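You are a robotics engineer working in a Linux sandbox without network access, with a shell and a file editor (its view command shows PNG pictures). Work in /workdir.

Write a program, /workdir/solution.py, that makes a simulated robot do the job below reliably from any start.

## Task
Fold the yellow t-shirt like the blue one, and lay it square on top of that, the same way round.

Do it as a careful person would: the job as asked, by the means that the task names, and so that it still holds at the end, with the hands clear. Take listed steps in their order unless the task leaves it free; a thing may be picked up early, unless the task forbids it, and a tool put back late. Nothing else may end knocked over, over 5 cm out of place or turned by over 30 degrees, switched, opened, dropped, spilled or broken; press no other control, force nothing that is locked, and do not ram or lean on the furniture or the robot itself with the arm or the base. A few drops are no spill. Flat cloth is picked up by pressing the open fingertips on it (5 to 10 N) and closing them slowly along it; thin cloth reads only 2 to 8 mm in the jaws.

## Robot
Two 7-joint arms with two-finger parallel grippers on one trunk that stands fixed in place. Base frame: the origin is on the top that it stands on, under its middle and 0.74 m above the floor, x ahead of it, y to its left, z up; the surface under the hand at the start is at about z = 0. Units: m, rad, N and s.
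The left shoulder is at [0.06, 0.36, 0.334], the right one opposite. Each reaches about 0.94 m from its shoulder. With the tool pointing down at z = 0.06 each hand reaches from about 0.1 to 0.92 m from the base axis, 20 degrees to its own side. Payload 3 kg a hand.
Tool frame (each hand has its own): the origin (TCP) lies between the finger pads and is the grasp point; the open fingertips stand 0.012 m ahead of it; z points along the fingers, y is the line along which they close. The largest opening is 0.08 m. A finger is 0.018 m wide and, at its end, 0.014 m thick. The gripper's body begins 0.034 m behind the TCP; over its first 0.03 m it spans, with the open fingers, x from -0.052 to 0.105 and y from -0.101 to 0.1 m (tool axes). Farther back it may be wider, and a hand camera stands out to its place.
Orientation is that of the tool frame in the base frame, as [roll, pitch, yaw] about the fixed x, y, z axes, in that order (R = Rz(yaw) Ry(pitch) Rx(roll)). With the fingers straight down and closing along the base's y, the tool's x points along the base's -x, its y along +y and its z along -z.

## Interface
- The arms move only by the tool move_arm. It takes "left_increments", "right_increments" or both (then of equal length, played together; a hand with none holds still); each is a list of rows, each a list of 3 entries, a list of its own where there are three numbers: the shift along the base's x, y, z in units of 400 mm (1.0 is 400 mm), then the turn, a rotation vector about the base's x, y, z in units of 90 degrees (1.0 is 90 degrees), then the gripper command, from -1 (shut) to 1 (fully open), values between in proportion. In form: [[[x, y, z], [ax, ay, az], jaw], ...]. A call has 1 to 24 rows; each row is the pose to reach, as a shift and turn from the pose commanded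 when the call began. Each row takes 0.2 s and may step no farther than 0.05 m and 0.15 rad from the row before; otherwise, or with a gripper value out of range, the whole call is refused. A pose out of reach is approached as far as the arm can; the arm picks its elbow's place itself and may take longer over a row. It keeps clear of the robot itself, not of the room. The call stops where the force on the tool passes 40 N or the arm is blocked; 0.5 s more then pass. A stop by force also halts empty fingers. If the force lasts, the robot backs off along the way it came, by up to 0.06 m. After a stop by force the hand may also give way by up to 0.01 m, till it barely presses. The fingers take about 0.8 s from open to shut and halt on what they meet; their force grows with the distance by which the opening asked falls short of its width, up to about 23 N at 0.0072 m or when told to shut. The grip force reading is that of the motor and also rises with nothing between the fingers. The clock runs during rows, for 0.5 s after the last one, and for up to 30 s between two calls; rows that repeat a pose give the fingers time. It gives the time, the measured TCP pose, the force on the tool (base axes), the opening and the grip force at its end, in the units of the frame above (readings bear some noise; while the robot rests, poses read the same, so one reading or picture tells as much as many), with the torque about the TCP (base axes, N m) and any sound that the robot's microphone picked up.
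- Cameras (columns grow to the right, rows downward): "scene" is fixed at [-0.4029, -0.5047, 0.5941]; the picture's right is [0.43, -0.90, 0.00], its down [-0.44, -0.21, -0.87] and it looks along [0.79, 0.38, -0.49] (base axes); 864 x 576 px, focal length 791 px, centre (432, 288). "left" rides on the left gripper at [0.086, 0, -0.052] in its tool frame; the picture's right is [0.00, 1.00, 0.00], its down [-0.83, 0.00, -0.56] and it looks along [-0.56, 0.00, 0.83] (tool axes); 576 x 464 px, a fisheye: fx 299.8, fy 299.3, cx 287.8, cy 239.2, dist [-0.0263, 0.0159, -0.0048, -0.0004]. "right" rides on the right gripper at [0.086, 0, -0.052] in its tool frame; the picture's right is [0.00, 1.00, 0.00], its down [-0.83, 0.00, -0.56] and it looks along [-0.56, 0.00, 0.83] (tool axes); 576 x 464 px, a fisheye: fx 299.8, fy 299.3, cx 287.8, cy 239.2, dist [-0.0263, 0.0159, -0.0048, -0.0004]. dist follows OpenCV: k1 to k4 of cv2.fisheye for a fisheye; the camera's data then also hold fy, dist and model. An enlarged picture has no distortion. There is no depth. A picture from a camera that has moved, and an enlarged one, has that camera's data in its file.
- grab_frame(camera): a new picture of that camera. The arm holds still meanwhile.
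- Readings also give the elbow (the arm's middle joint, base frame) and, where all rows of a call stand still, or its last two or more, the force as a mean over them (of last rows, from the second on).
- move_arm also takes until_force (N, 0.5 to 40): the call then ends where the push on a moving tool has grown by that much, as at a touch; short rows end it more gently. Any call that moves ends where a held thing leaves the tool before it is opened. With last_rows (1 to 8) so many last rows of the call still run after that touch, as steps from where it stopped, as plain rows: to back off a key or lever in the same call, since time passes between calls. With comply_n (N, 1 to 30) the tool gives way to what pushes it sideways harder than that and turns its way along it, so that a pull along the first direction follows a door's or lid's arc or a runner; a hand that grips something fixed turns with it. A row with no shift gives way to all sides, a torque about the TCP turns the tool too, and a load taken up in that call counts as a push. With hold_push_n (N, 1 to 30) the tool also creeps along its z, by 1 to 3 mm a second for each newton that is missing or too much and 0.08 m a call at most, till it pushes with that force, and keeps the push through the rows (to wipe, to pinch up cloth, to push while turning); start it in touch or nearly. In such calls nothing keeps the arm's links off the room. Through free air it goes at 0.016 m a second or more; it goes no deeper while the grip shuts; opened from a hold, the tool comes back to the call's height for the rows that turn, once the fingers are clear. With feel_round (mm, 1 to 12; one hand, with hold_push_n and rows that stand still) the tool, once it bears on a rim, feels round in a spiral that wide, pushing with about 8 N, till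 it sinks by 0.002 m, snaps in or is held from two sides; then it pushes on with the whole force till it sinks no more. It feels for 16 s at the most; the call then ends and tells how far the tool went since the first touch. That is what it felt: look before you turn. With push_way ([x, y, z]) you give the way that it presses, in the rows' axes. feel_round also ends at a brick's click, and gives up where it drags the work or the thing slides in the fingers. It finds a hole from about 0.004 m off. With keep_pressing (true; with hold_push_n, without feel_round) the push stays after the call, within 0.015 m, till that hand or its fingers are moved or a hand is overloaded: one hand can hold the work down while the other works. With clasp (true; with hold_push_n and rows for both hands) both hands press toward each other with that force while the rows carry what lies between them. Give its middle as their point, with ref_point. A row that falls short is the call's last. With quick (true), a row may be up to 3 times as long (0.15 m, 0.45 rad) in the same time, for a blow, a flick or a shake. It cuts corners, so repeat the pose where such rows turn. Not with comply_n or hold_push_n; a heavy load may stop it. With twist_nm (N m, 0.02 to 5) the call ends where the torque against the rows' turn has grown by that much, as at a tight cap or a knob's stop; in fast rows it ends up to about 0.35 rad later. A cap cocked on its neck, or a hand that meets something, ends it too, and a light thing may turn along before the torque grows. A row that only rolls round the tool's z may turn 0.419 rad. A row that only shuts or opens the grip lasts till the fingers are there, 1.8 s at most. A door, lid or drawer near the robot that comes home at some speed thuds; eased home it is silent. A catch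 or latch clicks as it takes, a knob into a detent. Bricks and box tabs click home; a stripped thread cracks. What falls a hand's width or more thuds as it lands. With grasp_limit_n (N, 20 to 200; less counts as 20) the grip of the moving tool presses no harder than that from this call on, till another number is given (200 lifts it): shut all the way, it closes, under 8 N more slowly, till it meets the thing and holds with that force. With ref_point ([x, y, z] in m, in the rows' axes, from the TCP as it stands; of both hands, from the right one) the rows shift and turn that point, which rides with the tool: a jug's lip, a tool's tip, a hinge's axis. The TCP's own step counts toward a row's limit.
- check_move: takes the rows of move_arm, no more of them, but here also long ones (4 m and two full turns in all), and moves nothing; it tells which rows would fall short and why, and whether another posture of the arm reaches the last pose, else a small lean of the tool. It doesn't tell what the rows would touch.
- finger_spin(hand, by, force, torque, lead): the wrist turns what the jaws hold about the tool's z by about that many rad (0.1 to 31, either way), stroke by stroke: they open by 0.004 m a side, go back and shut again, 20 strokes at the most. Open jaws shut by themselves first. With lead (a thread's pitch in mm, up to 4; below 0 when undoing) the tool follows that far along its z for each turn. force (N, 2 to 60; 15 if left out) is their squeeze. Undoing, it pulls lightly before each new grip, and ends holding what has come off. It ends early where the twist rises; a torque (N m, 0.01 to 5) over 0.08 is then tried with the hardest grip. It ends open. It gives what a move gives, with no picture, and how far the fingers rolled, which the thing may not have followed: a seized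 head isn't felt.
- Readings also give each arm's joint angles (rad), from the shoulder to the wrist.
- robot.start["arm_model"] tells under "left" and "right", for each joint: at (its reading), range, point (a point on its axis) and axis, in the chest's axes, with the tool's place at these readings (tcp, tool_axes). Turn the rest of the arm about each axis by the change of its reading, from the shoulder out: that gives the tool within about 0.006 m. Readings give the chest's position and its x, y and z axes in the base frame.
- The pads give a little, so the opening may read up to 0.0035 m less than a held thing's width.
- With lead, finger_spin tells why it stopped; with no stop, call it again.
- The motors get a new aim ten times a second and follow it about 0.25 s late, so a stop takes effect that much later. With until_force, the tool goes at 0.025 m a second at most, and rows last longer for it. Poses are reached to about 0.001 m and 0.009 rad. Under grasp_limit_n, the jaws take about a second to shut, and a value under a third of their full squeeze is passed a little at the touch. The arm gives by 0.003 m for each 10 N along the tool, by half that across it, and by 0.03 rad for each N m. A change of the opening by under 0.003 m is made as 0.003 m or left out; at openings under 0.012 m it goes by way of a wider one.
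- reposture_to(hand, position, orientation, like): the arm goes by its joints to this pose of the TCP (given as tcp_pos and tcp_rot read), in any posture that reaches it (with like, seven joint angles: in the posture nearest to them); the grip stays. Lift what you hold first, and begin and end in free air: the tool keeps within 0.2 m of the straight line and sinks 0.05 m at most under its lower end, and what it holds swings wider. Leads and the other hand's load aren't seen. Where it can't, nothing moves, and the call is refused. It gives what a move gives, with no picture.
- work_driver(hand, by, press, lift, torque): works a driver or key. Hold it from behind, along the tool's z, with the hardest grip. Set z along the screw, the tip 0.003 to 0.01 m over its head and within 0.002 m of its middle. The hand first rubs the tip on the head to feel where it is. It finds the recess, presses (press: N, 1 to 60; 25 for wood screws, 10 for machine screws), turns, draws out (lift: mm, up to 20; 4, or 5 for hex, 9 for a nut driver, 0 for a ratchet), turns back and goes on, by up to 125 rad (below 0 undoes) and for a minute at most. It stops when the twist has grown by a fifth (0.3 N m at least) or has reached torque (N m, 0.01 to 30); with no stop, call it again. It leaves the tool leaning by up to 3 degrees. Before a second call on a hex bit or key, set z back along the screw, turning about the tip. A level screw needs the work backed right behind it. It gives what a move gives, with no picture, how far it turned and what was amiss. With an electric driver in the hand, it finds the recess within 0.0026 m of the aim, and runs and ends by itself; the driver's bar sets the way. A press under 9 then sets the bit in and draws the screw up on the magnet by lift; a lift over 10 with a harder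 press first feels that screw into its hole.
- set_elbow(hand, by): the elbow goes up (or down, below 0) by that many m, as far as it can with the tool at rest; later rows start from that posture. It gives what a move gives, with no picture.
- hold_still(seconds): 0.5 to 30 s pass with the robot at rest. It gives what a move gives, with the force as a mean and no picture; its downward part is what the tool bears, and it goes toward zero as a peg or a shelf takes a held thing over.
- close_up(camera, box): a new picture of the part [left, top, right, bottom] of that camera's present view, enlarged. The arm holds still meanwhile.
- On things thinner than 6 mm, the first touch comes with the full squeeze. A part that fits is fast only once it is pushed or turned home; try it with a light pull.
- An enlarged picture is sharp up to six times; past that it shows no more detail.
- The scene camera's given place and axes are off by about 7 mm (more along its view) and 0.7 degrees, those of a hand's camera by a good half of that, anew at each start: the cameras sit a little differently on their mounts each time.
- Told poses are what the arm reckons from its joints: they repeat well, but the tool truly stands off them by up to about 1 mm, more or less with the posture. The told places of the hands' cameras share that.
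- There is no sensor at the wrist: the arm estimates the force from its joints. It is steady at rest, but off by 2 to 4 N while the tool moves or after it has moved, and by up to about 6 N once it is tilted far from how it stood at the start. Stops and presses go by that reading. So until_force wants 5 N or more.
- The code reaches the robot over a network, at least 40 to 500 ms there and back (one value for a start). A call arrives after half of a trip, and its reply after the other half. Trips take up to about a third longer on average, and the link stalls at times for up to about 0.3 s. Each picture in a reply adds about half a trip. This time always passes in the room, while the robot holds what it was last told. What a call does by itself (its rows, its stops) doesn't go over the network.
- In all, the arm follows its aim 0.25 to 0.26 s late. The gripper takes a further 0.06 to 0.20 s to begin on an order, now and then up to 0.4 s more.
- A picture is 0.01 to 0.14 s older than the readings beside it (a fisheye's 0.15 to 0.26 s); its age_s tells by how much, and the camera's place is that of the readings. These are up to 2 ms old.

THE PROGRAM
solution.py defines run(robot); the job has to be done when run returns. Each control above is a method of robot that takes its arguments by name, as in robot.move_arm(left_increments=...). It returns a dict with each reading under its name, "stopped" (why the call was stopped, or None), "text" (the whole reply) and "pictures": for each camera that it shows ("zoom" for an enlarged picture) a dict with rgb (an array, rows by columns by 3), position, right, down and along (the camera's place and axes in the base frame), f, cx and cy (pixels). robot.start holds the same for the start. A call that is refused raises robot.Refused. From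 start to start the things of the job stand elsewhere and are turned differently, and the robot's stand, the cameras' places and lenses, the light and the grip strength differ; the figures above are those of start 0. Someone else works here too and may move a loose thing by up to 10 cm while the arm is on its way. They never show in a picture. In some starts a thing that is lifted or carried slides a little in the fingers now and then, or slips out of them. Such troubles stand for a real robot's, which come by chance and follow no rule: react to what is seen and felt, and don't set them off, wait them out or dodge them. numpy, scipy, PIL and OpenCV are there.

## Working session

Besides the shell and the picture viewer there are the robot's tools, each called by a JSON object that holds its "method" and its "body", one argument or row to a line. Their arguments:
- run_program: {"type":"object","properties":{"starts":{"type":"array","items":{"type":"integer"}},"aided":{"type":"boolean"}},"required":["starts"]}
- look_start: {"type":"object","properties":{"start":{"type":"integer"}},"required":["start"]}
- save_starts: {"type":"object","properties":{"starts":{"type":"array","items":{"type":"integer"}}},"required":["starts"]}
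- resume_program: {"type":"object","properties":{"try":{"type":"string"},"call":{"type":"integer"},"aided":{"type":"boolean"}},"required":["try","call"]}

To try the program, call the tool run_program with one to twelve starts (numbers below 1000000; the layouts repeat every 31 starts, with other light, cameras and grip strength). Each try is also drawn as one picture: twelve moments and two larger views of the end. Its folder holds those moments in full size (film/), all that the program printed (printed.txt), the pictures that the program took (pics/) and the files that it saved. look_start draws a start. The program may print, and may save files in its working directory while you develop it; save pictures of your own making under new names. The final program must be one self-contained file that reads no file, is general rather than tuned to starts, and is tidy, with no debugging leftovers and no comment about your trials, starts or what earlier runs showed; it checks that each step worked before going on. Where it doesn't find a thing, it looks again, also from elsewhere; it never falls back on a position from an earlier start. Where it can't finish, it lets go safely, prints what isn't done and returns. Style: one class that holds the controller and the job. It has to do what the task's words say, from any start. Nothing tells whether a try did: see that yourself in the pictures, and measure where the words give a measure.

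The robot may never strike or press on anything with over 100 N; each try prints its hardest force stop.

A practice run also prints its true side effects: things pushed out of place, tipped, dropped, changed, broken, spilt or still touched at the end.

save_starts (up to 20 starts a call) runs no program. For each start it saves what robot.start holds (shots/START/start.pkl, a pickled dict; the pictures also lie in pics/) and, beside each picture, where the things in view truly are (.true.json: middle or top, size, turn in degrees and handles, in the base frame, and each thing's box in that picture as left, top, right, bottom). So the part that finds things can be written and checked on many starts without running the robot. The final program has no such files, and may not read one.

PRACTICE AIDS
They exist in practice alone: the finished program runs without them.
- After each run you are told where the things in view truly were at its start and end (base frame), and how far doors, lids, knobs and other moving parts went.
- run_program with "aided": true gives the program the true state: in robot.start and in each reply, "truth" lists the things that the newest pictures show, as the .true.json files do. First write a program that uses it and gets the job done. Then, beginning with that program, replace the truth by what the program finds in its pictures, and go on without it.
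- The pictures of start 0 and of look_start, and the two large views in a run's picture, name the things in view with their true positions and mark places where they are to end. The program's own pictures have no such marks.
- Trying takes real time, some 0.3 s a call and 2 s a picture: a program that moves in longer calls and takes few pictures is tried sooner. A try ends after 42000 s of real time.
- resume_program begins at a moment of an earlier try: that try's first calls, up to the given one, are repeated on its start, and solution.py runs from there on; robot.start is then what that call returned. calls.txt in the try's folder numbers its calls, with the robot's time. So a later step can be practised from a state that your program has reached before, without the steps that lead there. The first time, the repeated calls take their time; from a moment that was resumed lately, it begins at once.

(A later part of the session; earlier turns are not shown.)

```bash
cd /workdir && cat src/40_job.py
```

```text
    # ---------------------------------------------------------------- looking

    def survey(self):
        """Find the pile and the shirt, from other places too if need be, and map the table."""
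        for over in (None, (0.4, 0.1), (0.3, 0.55), (0.3, -0.55)):
            self.park(over)
            pictures = {h: self.photo(h) for h in HANDS}
            shirt = self.yellow(np.where(MAP[..., 1:] > 0, *(self.top_view(pictures[h], 0.01) for h in HANDS)))
            piles = [(abs(pile.middle[1] - self.pose[h][1]), pile) for h in HANDS if (pile := self.find_pile(pictures[h]))]
            if piles:
                self.pile = min(piles, key=lambda found: found[0])[1]
            if shirt.any() and (piles or self.pile and self.beyond(self.pile, MAP[shirt]).min() < 0):
                self.shirt_at = MAP[shirt].mean(0)
                self.map_table(pictures)
                self.trace("survey", table=self.table, walls=self.walls, pile=np.hstack(self.pile), shirt=self.shirt_at)
                return
        raise Trouble("the yellow shirt or the blue one is not to be seen")

    def close_look(self, place):
        """A sharp picture from above a place."""
        hand = self.park(place)
        self.trace("look", hand=hand)
        return self.robot.close_up(camera=hand, box=[108, 20, 468, 380])["pictures"]["zoom"]

    def look(self, height=0.004):
        """A sharp picture of the shirt, and its patch on the map."""
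        for _ in range(3):
            picture, expected = self.close_look(self.shirt_at), self.shirt_at
            view = self.top_view(picture, height)
            mask = self.yellow(view)
            self.trace("view", view=view)
            if not mask.any():
                self.survey()
                continue
            self.shirt_at = MAP[mask].mean(0)
            if np.linalg.norm(self.shirt_at - expected) < 0.1:
                return picture, mask
        raise Trouble("the shirt is not to be seen whole")

    def within(self, mask, point, inset):
        """The point of a patch nearest to one given that lies inset from its rim and clear of the table's edge."""
        points = MAP[(ndimage.distance_transform_edt(mask) * CELL >= inset) & (MAP[..., 0] < self.table[0] - 0.025)]
        if not len(points):
            raise Trouble("no part of the shirt lies where it can be pinched")
        return points[np.argmin(np.linalg.norm(points - point, axis=1))]

    def corner_near(self, mask, point, way):
        """The shirt's corner that points that way near a point."""
        near = mask & (np.linalg.norm(MAP - point, axis=2) < 0.045) & (MAP[..., 0] < self.table[0])
        return self.tip_of(near, way)[0] if near.any() else point

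    # ------------------------------------------------------------ spreading out

    def hang_length(self, hand):
        """How far the shirt hangs below a hand, as the other hand's camera sees it."""
        picture, top = self.photo(OTHER[hand]), self.pose[hand][:3]
        across = np.r_[left_of(unit(top[:2] - picture["position"][:2])), 0]
        drop, aside = np.meshgrid(np.arange(0, top[2] + 0.03, CELL), np.arange(-0.2, 0.2, CELL), indexing="ij")
        mask = self.yellow(self.sample(picture, top + aside[..., None] * across - drop[..., None] * [0, 0, 1]))
        if not mask.any():
            raise Trouble("the shirt does not hang from the hand")
        return min(drop[mask].max(), 0.5)

    def take_lowest(self, hand):
        """Let the shirt hang from a hand, trail its lowest end onto the table and pinch that with the other hand."""
        other, side, spot = OTHER[hand], SIDE[hand], self.free_spot()
        held, idle = self.pose[hand], self.pose[other]
        watch = self.at(other, spot + [0.02, -side * 0.3], 0.34, side * np.pi / 2, tilt=-0.3, opening=0.08)
        aside = self.at(other, (max(idle[0], 0.36), -side * max(-side * idle[1], -side * watch[1])), max(idle[2], 0.32))
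        yaw = np.clip(held[3] * -side, 0.0, 2.0) * -side
        self.go({hand: [self.at(hand, 0.7 * held[:2] + 0.3 * spot, max(0.3, held[2])), self.at(hand, spot, 0.55, yaw)],
                 other: [aside, watch]}, [LOOSE, HOLDING])
        length = self.hang_length(hand)
        self.trace("state", length=length)
        self.go({hand: [self.at(hand, spot, min(length + 0.02, 0.54)),
                        self.at(hand, spot + [0.03, side * 0.25], max(length - 0.21, 0.1))],
                 other: [self.at(other, spot + [0.02, -side * 0.26], 0.32, tilt=0.0),
                         self.at(other, spot + [0.02, -side * 0.07], 0.24, tilt=0.25)]}, [LOOSE, HOLDING], 0.035)
        view = self.top_view(self.photo(other), 0.004)
        mask = self.yellow(view) & (np.linalg.norm(MAP - spot, axis=2) < 0.2)
        if not mask.any():
            raise Trouble("the shirt's end did not reach the table")
        tip, out = self.tip_of(mask, [0, -side])
        self.trace("tip", view=view, points=[tip])
        self.take(({other: Grip(tip - 0.018 * out, left_of(out), 0.04, anchored=False)}, {}))
        return length

    def hand_over_hand(self, hand, from_corner):
        """Work on to a cuff and the opposite hem corner, and lay the shirt down from those."""
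        for turn in range(6):
            if self.take_lowest(hand) > 0.42 and (turn or from_corner):
                middle = 1.5 * self.free_spot()[1]
                self.go({h: [self.at(h, self.pose[h], 0.15 + self.pose[h][2] / 2),
                             self.at(h, (0.42, middle + SIDE[h] * 0.2), 0.37)] for h in HANDS}, [LOOSE, HOLDING])
                span = self.stretch(0.53)
                if span > 0.435:
                    cloth = [(0, left, 0) for left in np.linspace(-span, span, 5) / 2]
                    cloth += [(outward, side * left, -0.03) for outward, left in ((0.23, 0.1), (0.17, 0.18)) for side in (1, -1)]
                    spot = self.find_spot(span, 0.29, cloth, (0.26, 0))
                    self.lay(spot, span - 0.01, 0.26)
                    self.shirt_at = spot.middle + 0.1 * along(spot.heading)
                    return
            self.release([hand], 0.07)
            hand = OTHER[hand]
        raise Trouble("the shirt does not come to hang by its corners")

    def pick_up(self, mask, choices):
        """Pinch an end of the shirt by the handiest of some choices of hand and the end's heading; gives the hand."""
        free = mask & (self.beyond(self.pile, MAP) > 0.04)

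        def grip_at(angle):
            if free.sum() < 400:
                return Grip(self.within(mask, self.pile.middle, 0.02), along(angle), 0.05, PILE_TOP + 0.01, False)
            tip, out = self.tip_of(free, along(angle))
            return Grip(self.within(mask, tip - 0.018 * out, 0.005), left_of(out), 0.05, 0.002, False)

        def cost(option):
            hand, grip = option
            return (self.reach(hand, grip.place, 0.42) + max(0, 0.06 - self.room_at(grip.place)[0])
                    + max(0, grip.place[0] - self.table[0] + 0.04) + 0.01 * self.chance.random())

        options = sorted(((hand, grip_at(angle)) for hand, angle in choices), key=cost)
        hand, = self.take(*(({hand: grip}, {}) for hand, grip in options[:6]))
        return hand

    def shake_out(self):
        """Pick the shirt up by any end and get it by two opposite corners."""
        self.survey()
        _, mask = self.look(0.012)
        self.hand_over_hand(self.pick_up(mask, product(HANDS, np.arange(0, 6.2, 0.5))), from_corner=False)

    def side_spot(self, neck):
        """The spot for the shirt laid down from one side, with its neck to the left (1) or right (-1)."""
        cloth = [(outward, neck * left, -0.03) for outward in (0, 0.235) for left in (-0.197, -0.09, 0.02, 0.12, 0.22)]
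        return self.find_spot(0.37, 0.33, cloth + [(0.325, neck * 0.118, 0.025)], (0.06, -neck * 0.19))

    def turn_over(self, shoulder, hem):
        """Lift the shirt by a shoulder and the hem on that side, and trail it down with that side nearest."""
        neck = np.sign(shoulder.place[1] - hem.place[1])
        grips = dict(zip(HANDS, (shoulder, hem)[::int(neck)]))
        spot = self.side_spot(neck)
        apart = grips["left"].place - grips["right"].place
        turn = wrap(spot.heading + np.pi / 2 - heading(apart))
        way = self.laying(spot, min(np.linalg.norm(apart), 0.34), 0.34, turn)
        for h in HANDS:
            way[h].insert(0, (*(0.6 * grips[h].place + 0.4 * np.array(way[h][0][:2])), 0.2, 0.4 * turn))
        self.follow({h: poses[:2] for h, poses in self.take((grips, way)).items()})
        self.lay(spot, self.stretch(0.395), 0.34)
        self.shirt_at = spot.middle + 0.13 * along(spot.heading)

    def seam_grip(self, lie, mask, point):
        """A pinch along the shirt's top edge, at a depth and side."""
        return Grip(self.within(mask, lie.collar + point @ lie.frame, 0.012), lie.frame[1], 0.04, anchored=False)

    def open_out(self):
        """From the slanting lie, lift the far shoulder and its hem corner; from any other, try a corner not yet held.

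        A shirt whose hem would end out of one hand's reach is taken by its far sleeve, which changes its ends."""
        for _ in range(6):
            self.survey()
            _, mask = self.look()
            lie = self.fit_slanting(mask)
            neck = -int(np.sign(lie.frame[0, 1]))
            wanted = neck if self.side_spot(neck).cost < self.side_spot(-neck).cost + 0.02 else -neck
            neck_hand, hem_hand = HANDS[::wanted]
            self.trace("slanting", shape=lie.shape, error=lie.error, neck=neck, wanted=wanted, lines=[lie.corners])
            if lie.error > 0.01:
                self.hand_over_hand(self.pick_up(mask, [(hem_hand, -wanted * angle) for angle in (0.4, 0.7)]), lie.error < 0.018)
            elif neck != wanted:
                self.take(({neck_hand: self.seam_grip(lie, mask, SLEEVE_GRIP)}, {}))
                self.hand_over_hand(neck_hand, True)
            else:
                tip, out = self.tip_of(mask, unit(lie.corners[0] - lie.corners[-1]))
                self.turn_over(self.seam_grip(lie, mask, SHOULDER_GRIP), Grip(tip - 0.018 * out, left_of(out), 0.045, anchored=False))
                return
        raise Mess("the shirt does not lie spread between its corners")

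    def lay_flat(self):
        """Turn the shirt over till it lies flat on its face with the near side folded in; gives how it lies."""
        for _ in range(6):
            picture, mask = self.look()
            lie = self.fit_flat(mask)
            front = self.neckline(picture, lie.collar, lie.frame, 0.004, (0.3, 1.45))[0]
            near_top, near_hem, far_pit, far_hem, near_length, far_length, _, _ = lie.shape
            self.trace("lie", shape=lie.shape, error=lie.error, front=front, lines=[lie.corners])
            if lie.error > 0.016 or near_top + far_pit < 0.17:
                break
            clean = lie.error < 0.006 and min(near_length, far_length) > 0.408
            if clean and front < 0.5 and 0.072 < near_top < 0.097 and 0.205 < near_hem + far_hem < 0.25:
                return lie, mask
            shoulder, out = self.seam_grip(lie, mask, SHOULDER_GRIP), unit(lie.corners[1] - lie.corners[0])
            corner = self.corner_near(mask, lie.corners[1], out + lie.frame[0])
            hem = self.within(mask, corner - 0.07 * out - 0.014 * lie.frame[0], 0.011)
            self.trace("grips", points=[shoulder.place, hem])
            self.turn_over(shoulder, Grip(hem, out, 0.04, anchored=False))
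        raise Mess("the shirt does not come to lie flat")

    # ------------------------------------------------------------------ folding

    def fold_side(self):
        """With the shirt flat on its face, fold the far hem corner and sleeve in to the blue shirt's width."""
        lie, mask = self.lay_flat()
        down = unit(lie.corners[0] - lie.corners[-1])
        out = left_of(down) * np.sign(lie.frame[1] @ left_of(down))
        top = lie.collar + [0.03, np.clip(WIDTHS[0] - lie.shape[0], 0.077, 0.088)] @ lie.frame
        crease = unit(lie.corners[0] + WIDTHS[1] * out - top)
        out = unit(out - (out @ crease) * crease)
        corner = self.corner_near(mask, lie.corners[1], out + down)
        pair = [Grip(self.within(mask, lie.corners[4], 0.016), out, 0.032),
                Grip(self.within(mask, corner - 0.009 * out - 0.012 * down, 0.006), out, 0.032)]
        grips, way = dict(zip(HANDS, sorted(pair, key=lambda grip: -grip.place[1]))), {}
        for h, grip in grips.items():
            held = grip.place - grip.gap / 2 * out
            radius = (held - top) @ out
            height, tug = (0.028, 0.008 * out - 0.004 * down) if grip is pair[0] else (0.022, 0.006 * out)
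            way[h] = self.and_off([(*(held - radius * (1 - c) * out - tug * (c < 0)), height + s * max(radius, 0.02), 0)
                                   for c, s in ((0.55, 0.55), (0.0, 0.9), (-0.65, 0.55), (-1.0, 0.0))])
        self.trace("fold", points=[g.place for g in pair], lines=[[top, top + 0.4 * crease]])
        self.put(self.take((grips, way)))
        self.collar = heading(-down)

    def tuck_in(self):
        """Fold in what still sticks out at the strip's sides; gives the strip and its patch."""
        for _ in range(4):
            _, mask = self.look(0.006)
            strip = self.fit_box(mask, self.collar)
            rim, across = self.outline(mask), along(strip.heading + np.pi / 2)
            aside = (rim - strip.middle) @ across
            tip, over = rim[np.argmax(np.abs(aside))], np.abs(aside).max() - strip.width / 2
            self.trace("strip", box=np.hstack(strip), over=over, lines=[self.rim_of(strip)])
            past = np.max((strip.middle - rim) @ along(strip.heading)) - strip.length / 2
            self.trace("past", past=past)
            if not (0.402 < strip.length < 0.45 and 0.15 < strip.width < 0.184 and past < 0.018):
                break
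            if over < 0.015:
                return strip, mask
            out = across * np.sign((tip - strip.middle) @ across)
            grip = Grip(self.within(mask, tip - 0.007 * out, 0.006), out, 0.026)
            held = grip.place - 0.013 * out
            travel = (held - strip.middle) @ out - strip.width / 2 + np.clip(1.7 * over, 0.04, 0.09)
            way = self.and_off([(*(held - share * travel * out), 0.033 + rise * travel, 0)
                                for share, rise in ((0.15, 0.2), (0.45, 0.35), (0.8, 0.2), (1.0, 0.0))])
            self.put(self.take(*self.either_hand(grip, way)))
        raise Mess("the shirt's sides are not folded in neatly")

    def end_grips(self, mask, out, bite, least):
        """Two pinches, the left one first, through all layers of the end that lies along out; and how deep they reach."""
        ends = self.end_of(MAP[mask], out)
        inner = (ends @ out).min() - bite
        gaps = np.minimum(ends @ out - inner + 0.008, 0.08)
        return [Grip(end + (inner + gap / 2 - end @ out) * out, out, gap, 0.14 * bite, True, 0.11, least)
                for end, gap in zip(ends, gaps)], inner

    def fold_in_half(self):
        """Carry the strip's hem over to its collar, having drawn it in till both hands reach that far."""
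        strip, mask = self.tuck_in()
        out = -along(strip.heading)
        pair, inner = self.end_grips(mask, out, 0.025, 0.0015)
        rest = self.end_of(MAP[mask], -out)
        landing = rest.mean(0) + 0.012 * out
        radius, aside = (inner - landing @ out) / 2, (landing - (pair[0].place + pair[1].place) / 2) @ left_of(out)
        pulls = np.maximum(abs(landing[1]) - np.array([0.175, 0.21, 0.245, 0.275]), 0.0) / abs(out[1])
        crease = landing + (radius + 0.01) * out + np.outer([-0.09, 0, 0.09], left_of(out))
        rooms = {pull: min(self.room_at(crease + pull * out).min(), 0.025) for pull in pulls}
        options = []
        for order, pull in product((1, -1), [pull for pull, room in rooms.items() if room > max(rooms.values()) - 0.01]):
            stations = [(0.3 * pull - 0.015, 0.075, 0), (pull + min(pull, 0.028) - 0.045, 0.13, 0)]
            stations += [(pull - (1 - c) * radius, 0.03 + s * radius, (1 - c) / 2)
                         for c, s in ((-0.1, 0.86), (-0.55, 0.58), (-0.9, 0.2), (-1.0, 0.0))]
            grips = dict(zip(HANDS[::order], pair))
            options.append((grips, {h: self.and_off([(*(grip.place + (ahead - grip.gap / 2) * out + share * aside * left_of(out)),
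                                                      height, 0) for ahead, height, share in stations])
                                    for h, grip in grips.items()}))
        self.trace("half", landing=landing, radius=radius, points=[*(g.place for g in pair), *rest])
        route = self.take(*options[:5], easy=3.0)
        rest += np.mean([route[h][-2, :2] for h in HANDS], 0) - landing
        shift = np.zeros(2)
        for first in (0, 1, 1):
            for poses in route.values():
                poses[1, :2] -= (shift @ out) * out
            self.follow({h: poses[first:3] for h, poses in route.items()}, 0.03)
            if not all(self.holds(h) for h in HANDS):
                raise Mess("the shirt slipped from the fingers")
            shift = self.end_shift(rest, -out)
            if shift @ out > -0.018:
                break
        route = {h: poses[3:] + np.outer([0.6, 1, 1, 1], np.r_[shift, np.zeros(5)]) for h, poses in route.items()}
        self.put(self.clear([(route, [HOLDING] * 4)]))
        self.shirt_at, self.collar = rest.mean(0) + shift + 0.1 * out, heading(-out)

    def end_shift(self, expected, way):
        """How far the strip's end on the table lies from where it is expected, as the hands' cameras see it."""
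        shifts = []
        for h in HANDS:
            view = self.top_view(self.photo(h), 0.01)
            window = Box(expected.mean(0), heading(way), 0.26, 0.3)
            points = MAP[self.yellow(view) & (self.beyond(window, MAP) < 0)]
            if len(points) > 1500:
                ends = self.end_of(points, way)
                self.trace("hem", view=view, shift=np.mean(ends - expected, 0), spans=np.linalg.norm([ends[0] - ends[1], expected[0] - expected[1]], axis=1), points=[*expected, *ends])
                if abs(np.diff(ends - expected, axis=0)[0] @ left_of(way)) < 0.02:
                    shifts.append(np.mean(ends - expected, 0))
        if not shifts:
            return np.zeros(2)
        return np.clip(np.mean(shifts, 0), -0.06, 0.06)

    # ----------------------------------------------------------------- stacking

    def inspect(self, level):
        """The folded shirt's picture, patch and rectangle, having seen that it is neat and of the right size."""
        picture, mask = self.look(level + 0.01)
        box = self.fit_box(mask, self.collar)
        self.collar = box.heading
        over, fill = self.beyond(box, self.outline(mask)).max(), mask.sum() * CELL ** 2 / (box.length * box.width)
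        self.trace("packet", box=np.hstack(box), over=over, fill=fill, lines=[self.rim_of(box), self.rim_of(self.pile)])
        if not (0.195 < box.length < 0.245 and 0.155 < box.width < 0.193 and over < 0.015 and fill > 0.96):
            raise Mess("the shirt is not folded neatly")
        return picture, mask, box

    def staging(self, half, hang):
        """Spots where both hands can lay the folded shirt's fold, each with the hand that then draws it home by its
        corner, and where the fold's middle is to come.

        A shirt drawn by a corner swings in behind it, as a trailer does, and is pulled a little longer."""
        length, swing, miss = (g.ravel() for g in np.meshgrid(np.arange(0, 0.41, 0.02), np.linspace(-1.4, 1.4, 29),
                                                              np.linspace(-0.06, 0.06, 5)))
        unswung = 2 * np.arctan(np.tan(swing / 2) * np.exp(-length / TRAILER))
        final, found = self.pile.heading + miss, []
        angle = final + swing - unswung
        ends = self.placed(self.pile.middle, final, (0.004 - hang / 2, 0)) + 0.017 * (length > 0)[:, None] * along(final).T
        sides = {h: SIDE[h] * half * np.sign(np.cos(self.pile.heading)) for h in HANDS}
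        for lead in HANDS:
            goals = self.placed(ends, final, (0, sides[lead]))
            corners = goals + length[:, None] * along(final - np.arctan2(sides[lead], hang / 2) - unswung).T
            middles = self.placed(corners, angle, (0, -sides[lead]))
            cost = 0.03 * (length > 0) + 0.1 * length + 0.02 * swing ** 2 + 0.4 * np.abs(miss) + self.reach(lead, goals, 0.24)
            cost += middles[:, 0] < ends[:, 0] - 0.01
            for h in HANDS:
                low, high = (self.placed(middles, angle, (ahead, sides[h])) for ahead in (0, 1.2 * hang))
                cost += self.reach(h, low, 0.3) + self.reach(h, high, 0.0)
                cost += 2 * np.maximum(0, high[:, 0] - min(self.walls[1] - 0.05, self.table[0]))
            for best in np.argsort(cost)[[0, 40]]:
                found.append((Spot(middles[best], angle[best], cost[best]), lead, Spot(ends[best], final[best], 0.0)))
        return sorted(found, key=lambda option: option[0].cost)

    def carrying(self, grips, start, spot, lead, end, hang):
        """The hands' ways that lift the folded shirt by its fold, trail it down at a spot and draw it on to the pile.

        The fold's middle goes from start by that spot to the spot end, and the hands turn with it while the shirt hangs."""
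        out, ahead = grips[lead].out, along(spot.heading)
        turn, rest = wrap(spot.heading - heading(out)), wrap(end.heading - spot.heading)
        level = PILE_TOP * (self.beyond(self.pile, spot.middle + 0.85 * hang * ahead) < 0)
        stations = [(*(spot.middle + outward * hang * ahead), PILE_TOP + 0.034 + up * (hang + level - PILE_TOP), turn, roll)
                    for outward, up, roll in ((1.2, 1.15, 0), (1.17, 0.96, 0), (0.79, 0.82, 0), (0.38, 0.5, -0.16),
                                              (0.11, 0.14, -0.4), (0, 0, -0.4))]
        x, y, z = stations[0][:3]
        middle = np.array([(*start, 0.1, 0, 0), (*start, z, 0, 0),
                           (max(0.36, (start[0] + x) / 2), (start[1] + y) / 2, z + 0.01, 0.6 * turn, 0), *stations,
                           (*end.middle, stations[-1][2], turn + rest, -0.4)])
        ways = {}
        for h, grip in grips.items():
            way = middle.copy()
            way[:, :2] += (grip.place - start) @ left_of(out) * along(heading(out) + np.pi / 2 + way[:, 3]).T
            laid, home = way[-2:]
            if h == lead:
                halfway = laid + (home - laid) * [0.5, 0.5, 0, 0.7, 0]
                after = [laid, laid, halfway, home, home + [*(-0.05 * along(self.pile.heading)), 0.03, 0, 0]]
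            else:
                away = laid + [0, 0.08 * SIDE[h], 0.16, 0, 0.4]
                away[:2] += unit(away[:2] - self.shoulder(h)) * max(0, 0.36 - np.linalg.norm(away[:2] - self.shoulder(h)))
                after = [laid + [*(-0.05 * ahead), 0.03, 0, 0]] + [away] * 4
            ways[h] = np.vstack([way[:-1], after])
        return ways

    def stack(self):
        """Lift the folded shirt by its fold, with both hands, and lay it on the pile with its collar up."""
        self.survey()
        if self.beyond(self.pile, self.shirt_at) < 0:
            return
        self.pile = self.find_pile(self.close_look(self.pile.middle)) or self.pile
        _, mask, box = self.inspect(0.0)
        out = -along(box.heading)
        pair, inner = self.end_grips(mask, out, 0.028, 0.003)
        start = box.middle + (inner - box.middle @ out) * out + [0.005, 0]
        hang = inner - np.percentile(MAP[mask] @ out, 0.1)
        grips = dict(zip(HANDS, pair[::int(np.sign(np.cos(self.pile.heading)))]))
        options = self.staging((pair[0].place - pair[1].place) @ left_of(out) / 2, hang)[:3]
        self.trace("carry", hang=hang, gaps=np.array([g.gap for g in pair]), points=[g.place for g in pair],
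                   options=[(np.round(np.r_[s.middle - e.middle, s.heading - e.heading, e.heading - self.pile.heading, s.cost], 2).tolist(), h) for s, h, e in options])
        route = self.take(*((grips, self.carrying(grips, start, *option, hang)) for option in options), easy=7.0, patience=8)
        lead = min(HANDS, key=lambda h: route[h][-2, 2])
        self.trace("folding", lead=lead, drawn=route[lead][-2, :2] - route[lead][8, :2], pile=np.hstack(self.pile), end=np.array([route[h][8, 3:6] for h in HANDS]).ravel())
        self.follow({h: poses[:4] for h, poses in route.items()}, 0.028)
        self.trace("film")
        if not all(self.holds(h) for h in HANDS):
            raise Mess("the folded shirt slipped from the fingers")
        self.shirt_at, self.collar = self.pile.middle, self.pile.heading
        self.follow({h: poses[4:9] for h, poses in route.items()}, 0.02)
        self.put({OTHER[lead]: route[OTHER[lead]][8:10]})
        self.follow({h: poses[10:11] for h, poses in route.items()})
        self.trace("film")
        self.put({h: poses[11:] for h, poses in route.items()}, 0.02)

    def off_edges(self, mask):
        """How far the shirt would have to shift to lie on the pile's middle, and the most by which their edges differ."""
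        box = self.bounds(mask, self.pile.heading)
        shift = self.pile.middle - box.middle
        return shift, np.max(np.abs(shift @ axes_of(box.heading)) + np.abs(np.subtract(box[2:], self.pile[2:])) / 2)

    def square_up(self):
        """Draw the shirt by the edge that has to lead, if it does not lie square on the pile."""
        for _ in range(2):
            _, mask = self.look(PILE_TOP + 0.005)
            shift, miss = self.off_edges(mask)
            middle, turn = self.pile.middle - shift, wrap(self.pile.heading - self.fit_box(mask, self.collar).heading)
            self.trace("square", miss=miss, shift=shift @ axes_of(self.pile.heading), turn=turn, lines=[self.rim_of(self.bounds(mask, self.pile.heading)), self.rim_of(self.pile)])
            if miss < 0.019 or not 0.006 < np.linalg.norm(shift) < 0.06:
                return
            out, points = unit(shift), MAP[mask]
            aside = np.clip(-turn * 0.006 / np.linalg.norm(shift), -0.06, 0.06)
            points = points[np.abs((points - middle) @ left_of(out) - aside) < 0.006]
            grip = Grip(points[np.argmax(points @ out)] - 0.01 * out, out, 0.044, PILE_TOP + 0.004, True, 0.16, 0.002)
            held = grip.place - 0.022 * out
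            home = self.pile.middle + axes_of(turn) @ (held - middle) + 0.005 * out
            way = self.and_off([(*(held + share * (home - held)), PILE_TOP + 0.03, share * turn) for share in (0.1, 0.5, 1.0)])
            self.trace("pull", points=[grip.place, home])
            self.put(self.take(*self.either_hand(grip, way)), 0.015)

    def check(self):
        """See that the shirt lies smooth and square on the blue one, with its collar showing in the middle."""
        picture, mask, box = self.inspect(PILE_TOP - 0.005)
        view, frame = self.top_view(picture, PILE_TOP), -axes_of(box.heading).T
        tips = box.middle + np.percentile((MAP[mask] - box.middle) @ frame[0], 0.1) * frame[0]
        front, offset = self.neckline(picture, tips - 0.016 * frame[0], frame, PILE_TOP + 0.014)
        shading = np.hypot(*np.gradient(cv2.GaussianBlur(self.tints(view)[2], (0, 0), 2)))
        rough = shading[ndimage.binary_erosion(mask, iterations=8) & ((MAP - tips) @ frame[0] > 0.075)].mean()
        blue = ndimage.binary_opening(self.blue(view), iterations=1) & (self.beyond(self.pile, MAP) < 0.05)
        bare = self.beyond(self.bounds(mask, self.pile.heading), MAP[blue]).max(initial=0)
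        miss, turn = self.off_edges(mask)[1], wrap(box.heading - self.pile.heading)
        self.trace("check", front=front, offset=offset, bare=bare, rough=rough * 10, miss=miss, turn=turn, size=np.array(self.bounds(mask, box.heading)[2:]))
        if front < 0.4 or abs(offset[1]) > 0.018:
            raise Mess("the collar does not show in the middle")
        if rough > 0.015:
            raise Mess("the shirt does not lie smooth")
        if bare > 0.017 or miss > 0.021 or abs(turn) > 0.17:
            raise Mess("the shirt does not lie square on the pile")

    # ------------------------------------------------------------------ the job

    def work(self, rounds=4):
        """Go through the steps; one that fails is tried again, and a shirt out of shape is begun anew."""
        steps = (self.shake_out, self.open_out, self.fold_side, self.fold_in_half, self.stack, self.square_up, self.check)
        done = failures = 0
        while done < len(steps):
            try:
                steps[done]()
                done, failures = done + 1, 0
            except (Trouble, self.robot.Refused) as trouble:
                self.trace("state", "TROUBLE", steps[done].__name__, trouble)
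                self.let_go()
                failures += 1
                if isinstance(trouble, Mess) or failures > 3:
                    rounds -= 1
                    if not rounds:
                        print(f"Not done: the yellow shirt is not folded and laid on the blue one ({trouble}).")
                        return
                    done = failures = 0
        print("Done: the yellow shirt lies folded on the blue one.")
```

```bash
cd /workdir && cat dev/build.sh dev/devbase.py dev/e12.py dev/lg.sh dev/dryall.sh; ls dev
```

```text
#!/bin/sh
# build.sh [experiment.py]: core for offline tests, and solution.py
cd /workdir; cat src/[0-9]*.py > tmp/core.py
[ -n "$1" ] && cat tmp/core.py dev/devbase.py "$1" > solution.py && python -m py_compile solution.py
true


import os, time, pickle


class Dev(ShirtFolder):
    def __init__(self, robot):
        self.t0 = time.time()
        self.S = int(os.getcwd().split('start')[-1].split('_')[0]) if 'start' in os.getcwd() else 0
        self.tee = None
        self.nshot = 0
        super().__init__(robot)
        for h in HANDS:
            if robot.start[h + '_width'] < 0.02:
                self.opening[h] = 0.0
        self.read(robot.start)

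    def trace(self, *words, **things):
        np.set_printoptions(precision=3, suppress=True, linewidth=250)
        s = self.state
        view, pts, lines = things.pop('view', None), things.pop('points', ()), things.pop('lines', ())
        if view is not None:
            self.view = view
        if 'image' in things:
            self.nshot += 1
            cv2.imwrite(f'v{self.nshot:02d}_side.png', things.pop('image')[..., ::-1])
        if words[0] == 'look':
            self.photo(things.pop('hand'))
            return
        if words[0] == 'film':
            for c in HANDS + ('scene',):
                self.photo(c)
            words = ('state', 'film')
        if words[0] == 'check':
            for side in (1, -1):
                try:
                    self.photo(self.park(self.pile.middle + axes_of(self.pile.heading) @ [0, side * 0.3], 0.3))
                except Trouble:
                    pass
        if words[0] == 'view':
            self.shot_y = self.shirt_at[1]
            return
        if words[0] in ('tip', 'hem'):
            self.shot_y = pts[0][1]
        if words[0] in ('stages', 'folding'):
            self.late = True
        if words[0] in ('spot', 'pile', 'floor', 'fits') and not getattr(self, 'verbose', False):
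            return
        if view is not None or len(pts) or len(lines):
            self.shot(words[0], self.view, pts, lines)
        if words and words[0] in ('pinched', 'state', 'hanging'):
            words += tuple(f"{h[0]}:{self.pose[h][:6]} F{s[h+'_ft_force']} w={s[h+'_width']} q={np.round(s[h+'_joint angles'],1).tolist()}" for h in HANDS)
        with open('log.txt', 'a') as f:
            print(f"{s['time']:6.1f} {time.time()-self.t0:5.0f}", *words, *(f"{k}={np.round(v,3) if isinstance(v,(float,np.floating,np.ndarray)) else v}" for k, v in things.items()), file=f)

    def photo(self, hand):
        r = self.robot.grab_frame(camera=hand)
        self.state = dict(self.state, time=r.get('time', self.state['time']))
        for t in r.get('truth', []):
            if 'yellow' in t['name']:
                self.tee = t
                if t.get('own_corners') == getattr(self, 'last_corners', None):
                    continue
                self.last_corners = t.get('own_corners')
                c = np.array(t['own_corners']); a, b = c[1] - c[0], np.array(t['neck']) - c[0]
                self.trace(f'<{hand}>', 'cross', round(a[0] * b[1] - a[1] * b[0], 3), t.get('own_corners'), 'neck', t.get('neck'), 'open', t.get('lies_open'), 'top', t['top_z'], 'rect', np.array(t['corners'])[:, :2].tolist() if t['top_z'] > 0.06 and 'corners' in t else '', {k: v for k, v in t.items() if k not in ('name', 'centre', 'corners', 'top_z', 'own_corners', 'lies_open', 'neck', 'box')} or '')
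            elif 'folded' in t['name'] and getattr(self, 'late', False):
                self.trace('   ', t['name'], t['centre'], {k: v for k, v in t.items() if 'deg' in k or 'turn' in k or 'yaw' in k})
        return r['pictures'][hand]

    def send(self, rows, **options):
        r = super().send(rows, **options)
        if r['stopped']:
            self.trace('STOP', r['stopped'][:140])
        return r

    def ease(self, route, stiffness, rounds, scatter=False):
        r = super().ease(route, stiffness, rounds, scatter)
        self.eases = getattr(self, 'eases', 0) + (rounds > 3)
        if r[2] > 0.008 and rounds > 3 and not scatter:
            ch = {h: np.vstack([self.pose[h], p]) for h, p in r[0].items()}
            n = len(next(iter(ch.values()))) - 1
            f = self.faults({h: self.spread(c, np.full(n, 8))[None] for h, c in ch.items()})[0].reshape(n, 8, -1).max(1)
            names = [h[0] + '.' + k for h in HANDS if h in ch for k in 'joint lag wall mast foot table self'.split()] + ['arms']
            self.trace('  faults', [(int(i), names[j], round(float(f[i, j]), 3)) for i, j in zip(*np.nonzero(f > 0.006))], {h: np.round(p[[0, -1], :6], 2).tolist() for h, p in r[0].items()})
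        return r

    def shot(self, tag, view, pts=(), lines=()):
        im = np.ascontiguousarray(view[::-1, ::-1])
        px = lambda p: (int(round((MAP[0, -1, 1] - p[1]) / CELL)), int(round((MAP[-1, 0, 0] - p[0]) / CELL)))
        for x in np.arange(0.1, 0.71, 0.1):
            for y in np.arange(-0.9, 0.91, 0.1):
                cv2.circle(im, px((x, y)), 1 if abs(y) > .01 else 2, (255, 255, 255), -1)
        for i, p in enumerate(pts):
            cv2.circle(im, px(p), 3, [(255, 0, 0), (0, 255, 0), (0, 0, 255), (255, 0, 255), (0, 255, 255)][i % 5], -1)
        for l in lines:
            cv2.polylines(im, [np.array([px(p) for p in l])], True, (0, 255, 255), 1)
        c = px((0, getattr(self, 'shot_y', -0.35)))[0]
        self.nshot += 1
        cv2.imwrite(f'v{self.nshot:02d}_{tag}.png', im[40:-10, max(c - 210, 0):c + 210, ::-1])


class Enough(Exception):
    pass


class Timed(Dev):
    def take_lowest(self, hand):
        length = super().take_lowest(hand)
        if self.began > 230:
            raise Enough
        return length

    def shake_out(self):
        self.began = self.state['time']
        if self.began > 230 and self.beyond(self.pile, self.shirt_at) > 0:
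            raise Enough
        super().shake_out()


def run(robot):
    x = Timed(robot)
    try:
        x.work(4)
    except Enough:
        x.trace('enough')
        x.let_go()
    x.park()
    for h in HANDS:
        x.photo(h)
#!/bin/sh
# lg.sh RUN START... : short log
r=$1; shift
for s in "$@"; do echo "=== $s"; grep -v " plan \| press \|faults\|pinched\|hanging\|<left>\|<right>\|folded .* t-shirt" /workdir/runs/${r}_start$s/log.txt | sed 's/ l:\[.*q=\[[^]]*\]//' | cut -c1-${W:-200} | grep -v "^ *[0-9.]* *[0-9]* \(tip\|grips\|fold\|state\)$"; done
#!/bin/sh
# dryall.sh script STARTS...
cd /workdir; export OMP_NUM_THREADS=1 OPENBLAS_NUM_THREADS=1; s=$1; shift
echo ${@:-$(seq 0 30)} | tr ' ' '\n' | xargs -P 2 -n 1 python dev/$s.py 2>&1 | sort -n | grep -v '^ \?[0-9]*$'
base.py
build.sh
carry.py
crop.py
devbase.py
dry.py
dryall.py
dryall.sh
dryearly.py
e1.py
e10.py
e11.py
e12.py
e13.py
e14.py
e15.py
e2.py
e3.py
e4.py
e5.py
e6.py
e7.py
e8.py
e9.py
fits.py
held.py
kin.py
lg.sh
lies.py
m.py
mock.py
pileerr.py
presses.py
slant.py
spikes.py
stage.py
synth.py
synth2.py
turns.py
vis.py
z.py
```

```bash
cd /workdir && W=230 dev/lg.sh 033 40 | head -120
```

```text
=== 40
   3.3     4 survey table=[ 0.508 -0.72   0.674] walls=[-0.217  1.    -0.74   0.694] pile=[ 0.356  0.291 -3.001  0.216  0.179] shirt=[ 0.233 -0.102]
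  29.9   221 state length=0.38
  54.8   516 state length=0.5
  78.1   752 state span=0.527
  91.8   819 survey table=[ 0.51  -0.72   0.672] walls=[-0.215  1.    -0.74   0.692] pile=[ 0.356  0.291 -3.001  0.216  0.179] shirt=[ 0.349 -0.313]
  94.2   822 slanting shape=[ 0.432  0.138  0.084 -0.223 -0.194  1.095  0.007  0.281] error=0.005 neck=-1 wanted=-1
 124.8   948 state span=0.393
 137.6  1015 lie shape=[0.084 0.15  0.142 0.096 0.405 0.428 0.071 0.867] error=0.004 front=0.271
 166.5  1136 state span=0.393
 178.8  1198 lie shape=[0.08  0.076 0.16  0.155 0.423 0.434 0.04  0.741] error=0.003 front=0.805
 194.3  1238 STOP stopped in row 2 (right hand): the force on the tool passed its limit at 57 N (the readings are from after the stop); the commanded pose is 
 206.1  1318 STOP stopped in row 6 (left hand): the force on the tool changed by as much as was asked; the commanded pose now lies on the row's line, as far a
 206.1  1318 state span=0.389
 218.3  1376 lie shape=[0.087 0.094 0.149 0.136 0.424 0.43  0.026 0.825] error=0.002 front=0.251
 246.2  1472 strip box=[ 0.305 -0.373 -1.686  0.415  0.161] over=0.008
 246.2  1472 past past=0.007
 246.2  1472 half landing=[ 0.279 -0.569] radius=0.19
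 267.8  1585 hem shift=[-0.     0.011] spans=[0.133 0.13 ]
 267.8  1590 hem shift=[-0.005  0.009] spans=[0.128 0.13 ]
 280.4  1656 survey table=[ 0.51  -0.72   0.672] walls=[-0.215  1.    -0.74   0.692] pile=[ 0.358  0.29  -3.002  0.216  0.179] shirt=[ 0.337 -0.084]
 286.6  1663 packet box=[ 0.337 -0.083 -1.723  0.202  0.165] over=0.005 fill=1.017
 286.6  1663 carry hang=0.176 gaps=[0.036 0.04 ] options=[([0.0, 0.0, 0.0, 0.0, 0.0], 'left'), ([0.0, 0.0, 0.0, 0.0, 0.0], 'right'), ([0.0, 0.0, 0.0, -0.03, 0.02], 'left')]
 332.4  1818 folding lead=left drawn=[0. 0.] pile=[ 0.358  0.29  -2.992  0.216  0.179] end=[ 1.897  0.485  0.331  1.546 -0.236  0.424]
 340.5  1905 <scene> cross 0.005 [[0.254, 0.24, 0.075], [0.232, 0.34, 0.085], [0.22, 0.322, 0.121], [0.19, 0.326, 0.143]] neck [0.198, 0.283, 0.064] open 0.08 top 0.284 rect [[0.289, 0.203], [0.256, 0.362], [0.179, 0.343], [0.232,
 340.5  1905 state film
 351.3  2043 state film
 365.7  2128 square miss=0.014 shift=[-0.004  0.005] turn=0.039
 365.7  2129 packet box=[ 0.354  0.293 -3.026  0.223  0.169] over=0.01 fill=1.013
 365.7  2136 check front=0.87 offset=[-0.002  0.004] bare=0.0 rough=0.06300000101327896 miss=0.013 turn=-0.034 size=[0.234 0.188]
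```

```bash
cd /workdir && cat dev/spikes.py | head -50; for s in 33 40 47 55 56 60; do grep -B4 -A1 "passed its limit" runs/033_start$s/log.txt | grep -v "plan\|faults\|grips" | cut -c1-330; echo; done | head -80
```

```text
import re,glob,numpy as np
num=lambda s:np.array(s.replace(',',' ').split(),float)
rows=[]
for f in sorted(glob.glob('runs/0[2-9][0-9]_start*/log.txt')):
    stop={}; z=None
    for l in open(f):
        m=re.search(r'\((left|right) hand\): the force on the tool passed its limit at (\d+)',l)
        if m: stop[m[1][0]]=int(m[2])
        if ' pinched ' in l:
            for h,p,w,q in re.findall(r'([lr]):\[([^]]*)\] F\[[^]]*\] w=([\d.]+) q=\[([^]]*)\]',l):
                p,q=num(p),num(q)
                if p[2]<.017: rows.append((h=='r',np.hypot(p[0]-.06,abs(p[1]-(.36 if h=='l' else -.36))),*q,p[2],float(w),stop.get(h,0),p[4]))
            stop={}
        elif 'TROUBLE' in l: stop={}
R=np.array(rows); np.set_printoptions(precision=3,suppress=True,linewidth=200)
print(R[R[:,11]>0])
for h in (0,1):
  for lo,hi in ((0,2.25),(2.25,2.45),(2.45,2.55),(2.55,2.65),(2.65,2.75),(2.75,4)):
    s=R[(R[:,0]==h)&(R[:,5]>lo)&(R[:,5]<=hi)]; print(h,'q4',lo,hi,len(s),(s[:,11]>0).sum())
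  for lo,hi in ((-1,0.05),(.05,.15),(.15,.25),(.25,.35),(.35,.55),(.55,4)):
    s=R[(R[:,0]==h)&(R[:,7]>lo)&(R[:,7]<=hi)]; print(h,'q6',lo,hi,len(s),(s[:,11]>0).sum())
print(R[(R[:,11]==0)&(R[:,5]>2.55)])
 168.7  1137 press z=[17.5 15.2] push=[10.4  2.8]
 169.6  1144 press z=[17.4 15.2] push=[12.2  3.6]
 170.6  1151 press z=[17.6 15.3] push=[8.9 2.9]
 171.6  1158 STOP stopped in row 2 (right hand): the force on the tool passed its limit at 57 N (the readings are from after the stop); the commanded pose is 
 171.6  1158 press z=[18.5 15. ] push=[2.5 6.8]

 191.7  1218 press z=[15.3 14.9] push=[3.5 1. ]
 192.7  1225 press z=[14.9 14.4] push=[7.2 7.2]
 194.3  1238 STOP stopped in row 2 (right hand): the force on the tool passed its limit at 57 N (the readings are from after the stop); the commanded pose is 
 200.0  1282 pinched l:[ 0.402 -0.176  0.015 -1.553 -0.005  0.002] F[1.2, 1.4, 1.0] w=0.0032 q=[0.7, 0.8, 0.3, 1.8, -0.4, 0.6, -0.3] r:[ 0.4   -0.54   0.015  1.54   0.    -0.002] F[-1.3, 1.9, 3.3] w=0.0042 q=[-0.4, 0.4, -0.0, 2.7, 0.3, 0.1, -2.2]


 149.0  1234 press z=[13.2 14.6] push=[ 0.6 15.2]
 149.9  1242 press z=[13.2 15.2] push=[0.6 1.6]
 150.9  1249 press z=[13.2 14.9] push=[0.4 3.4]
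 151.9  1256 press z=[13.2 15. ] push=[0.6 2.3]
 152.8  1263 STOP stopped in row 2 (right hand): the force on the tool passed its limit at 69 N (the readings are from after the stop); the commanded pose is 
 152.8  1263 press z=[13.2 15.6] push=[0.1 1. ]
--
 234.8  1676 press z=[15.3 15.3] push=[2.8 3.3]
 235.8  1686 press z=[15.1 15.2] push=[6.1 3.1]
 237.1  1698 STOP stopped in row 2 (right hand): the force on the tool passed its limit at 58 N (the readings are from after the stop); the commanded pose is 
 237.1  1698 press z=[15.6 15.7] push=[ 0.3 -0.8]

 162.0  1052 press z=[15.4 14.7] push=[ 5.  15.7]
 163.2  1061 press z=[15.4 15.4] push=[4.8 0.4]
 164.4  1068 press z=[15.4 15.1] push=[4.8 3. ]
 165.6  1076 press z=[15.4 14.8] push=[ 4.7 10.5]
 166.6  1084 STOP stopped in row 1 (right hand): the force on the tool passed its limit at 52 N (the readings are from after the stop); the commanded pose is 
 172.4  1114 pinched l:[ 0.387 -0.245  0.016 -1.678  0.     0.002] F[-1.5, -0.4, 1.7] w=0.002 q=[0.7, 0.9, 0.4, 1.6, -0.5, 0.7, -0.3] r:[ 0.363 -0.604  0.015  1.367 -0.007 -0.002] F[0.7, -0.7, 6.2] w=0.0044 q=[-0.6, 0.4, -0.0, 2.7, 0.2, 0.1, -2.2]
--
 364.9  1998 lie shape=[ 0.092  0.025  0.138  0.207  0.43   0.37  -0.012  1.028] error=0.005 front=0.636
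 379.0  2023 press z=[15.2 15.4] push=[4.5 0.6]
 380.4  2033 STOP stopped in row 2 (right hand): the force on the tool passed its limit at 70 N (the readings are from after the stop); the commanded pose is 
 380.4  2033 press z=[15.6 14.9] push=[1.3 6.8]

 166.3  1169 press z=[14.8 14.8] push=[3.8 2.6]
 167.5  1175 press z=[14.8 15.1] push=[5.3 1.4]
 168.5  1181 STOP stopped in row 1 (right hand): the force on the tool passed its limit at 50 N (the readings are from after the stop); the commanded pose is 
 168.5  1181 press z=[15.2 15.7] push=[ 2.  -0.8]
--
 301.7  1833 lie shape=[ 0.091  0.044  0.138  0.157  0.437  0.381 -0.113  1.163] error=0.005 front=0.277
 315.3  1854 press z=[15.5 15.6] push=[3.  3.7]
 316.8  1863 STOP stopped in row 2 (right hand): the force on the tool passed its limit at 54 N (the readings are from after the stop); the commanded pose is 
 316.8  1863 press z=[16.  14.7] push=[0.4 2. ]
```

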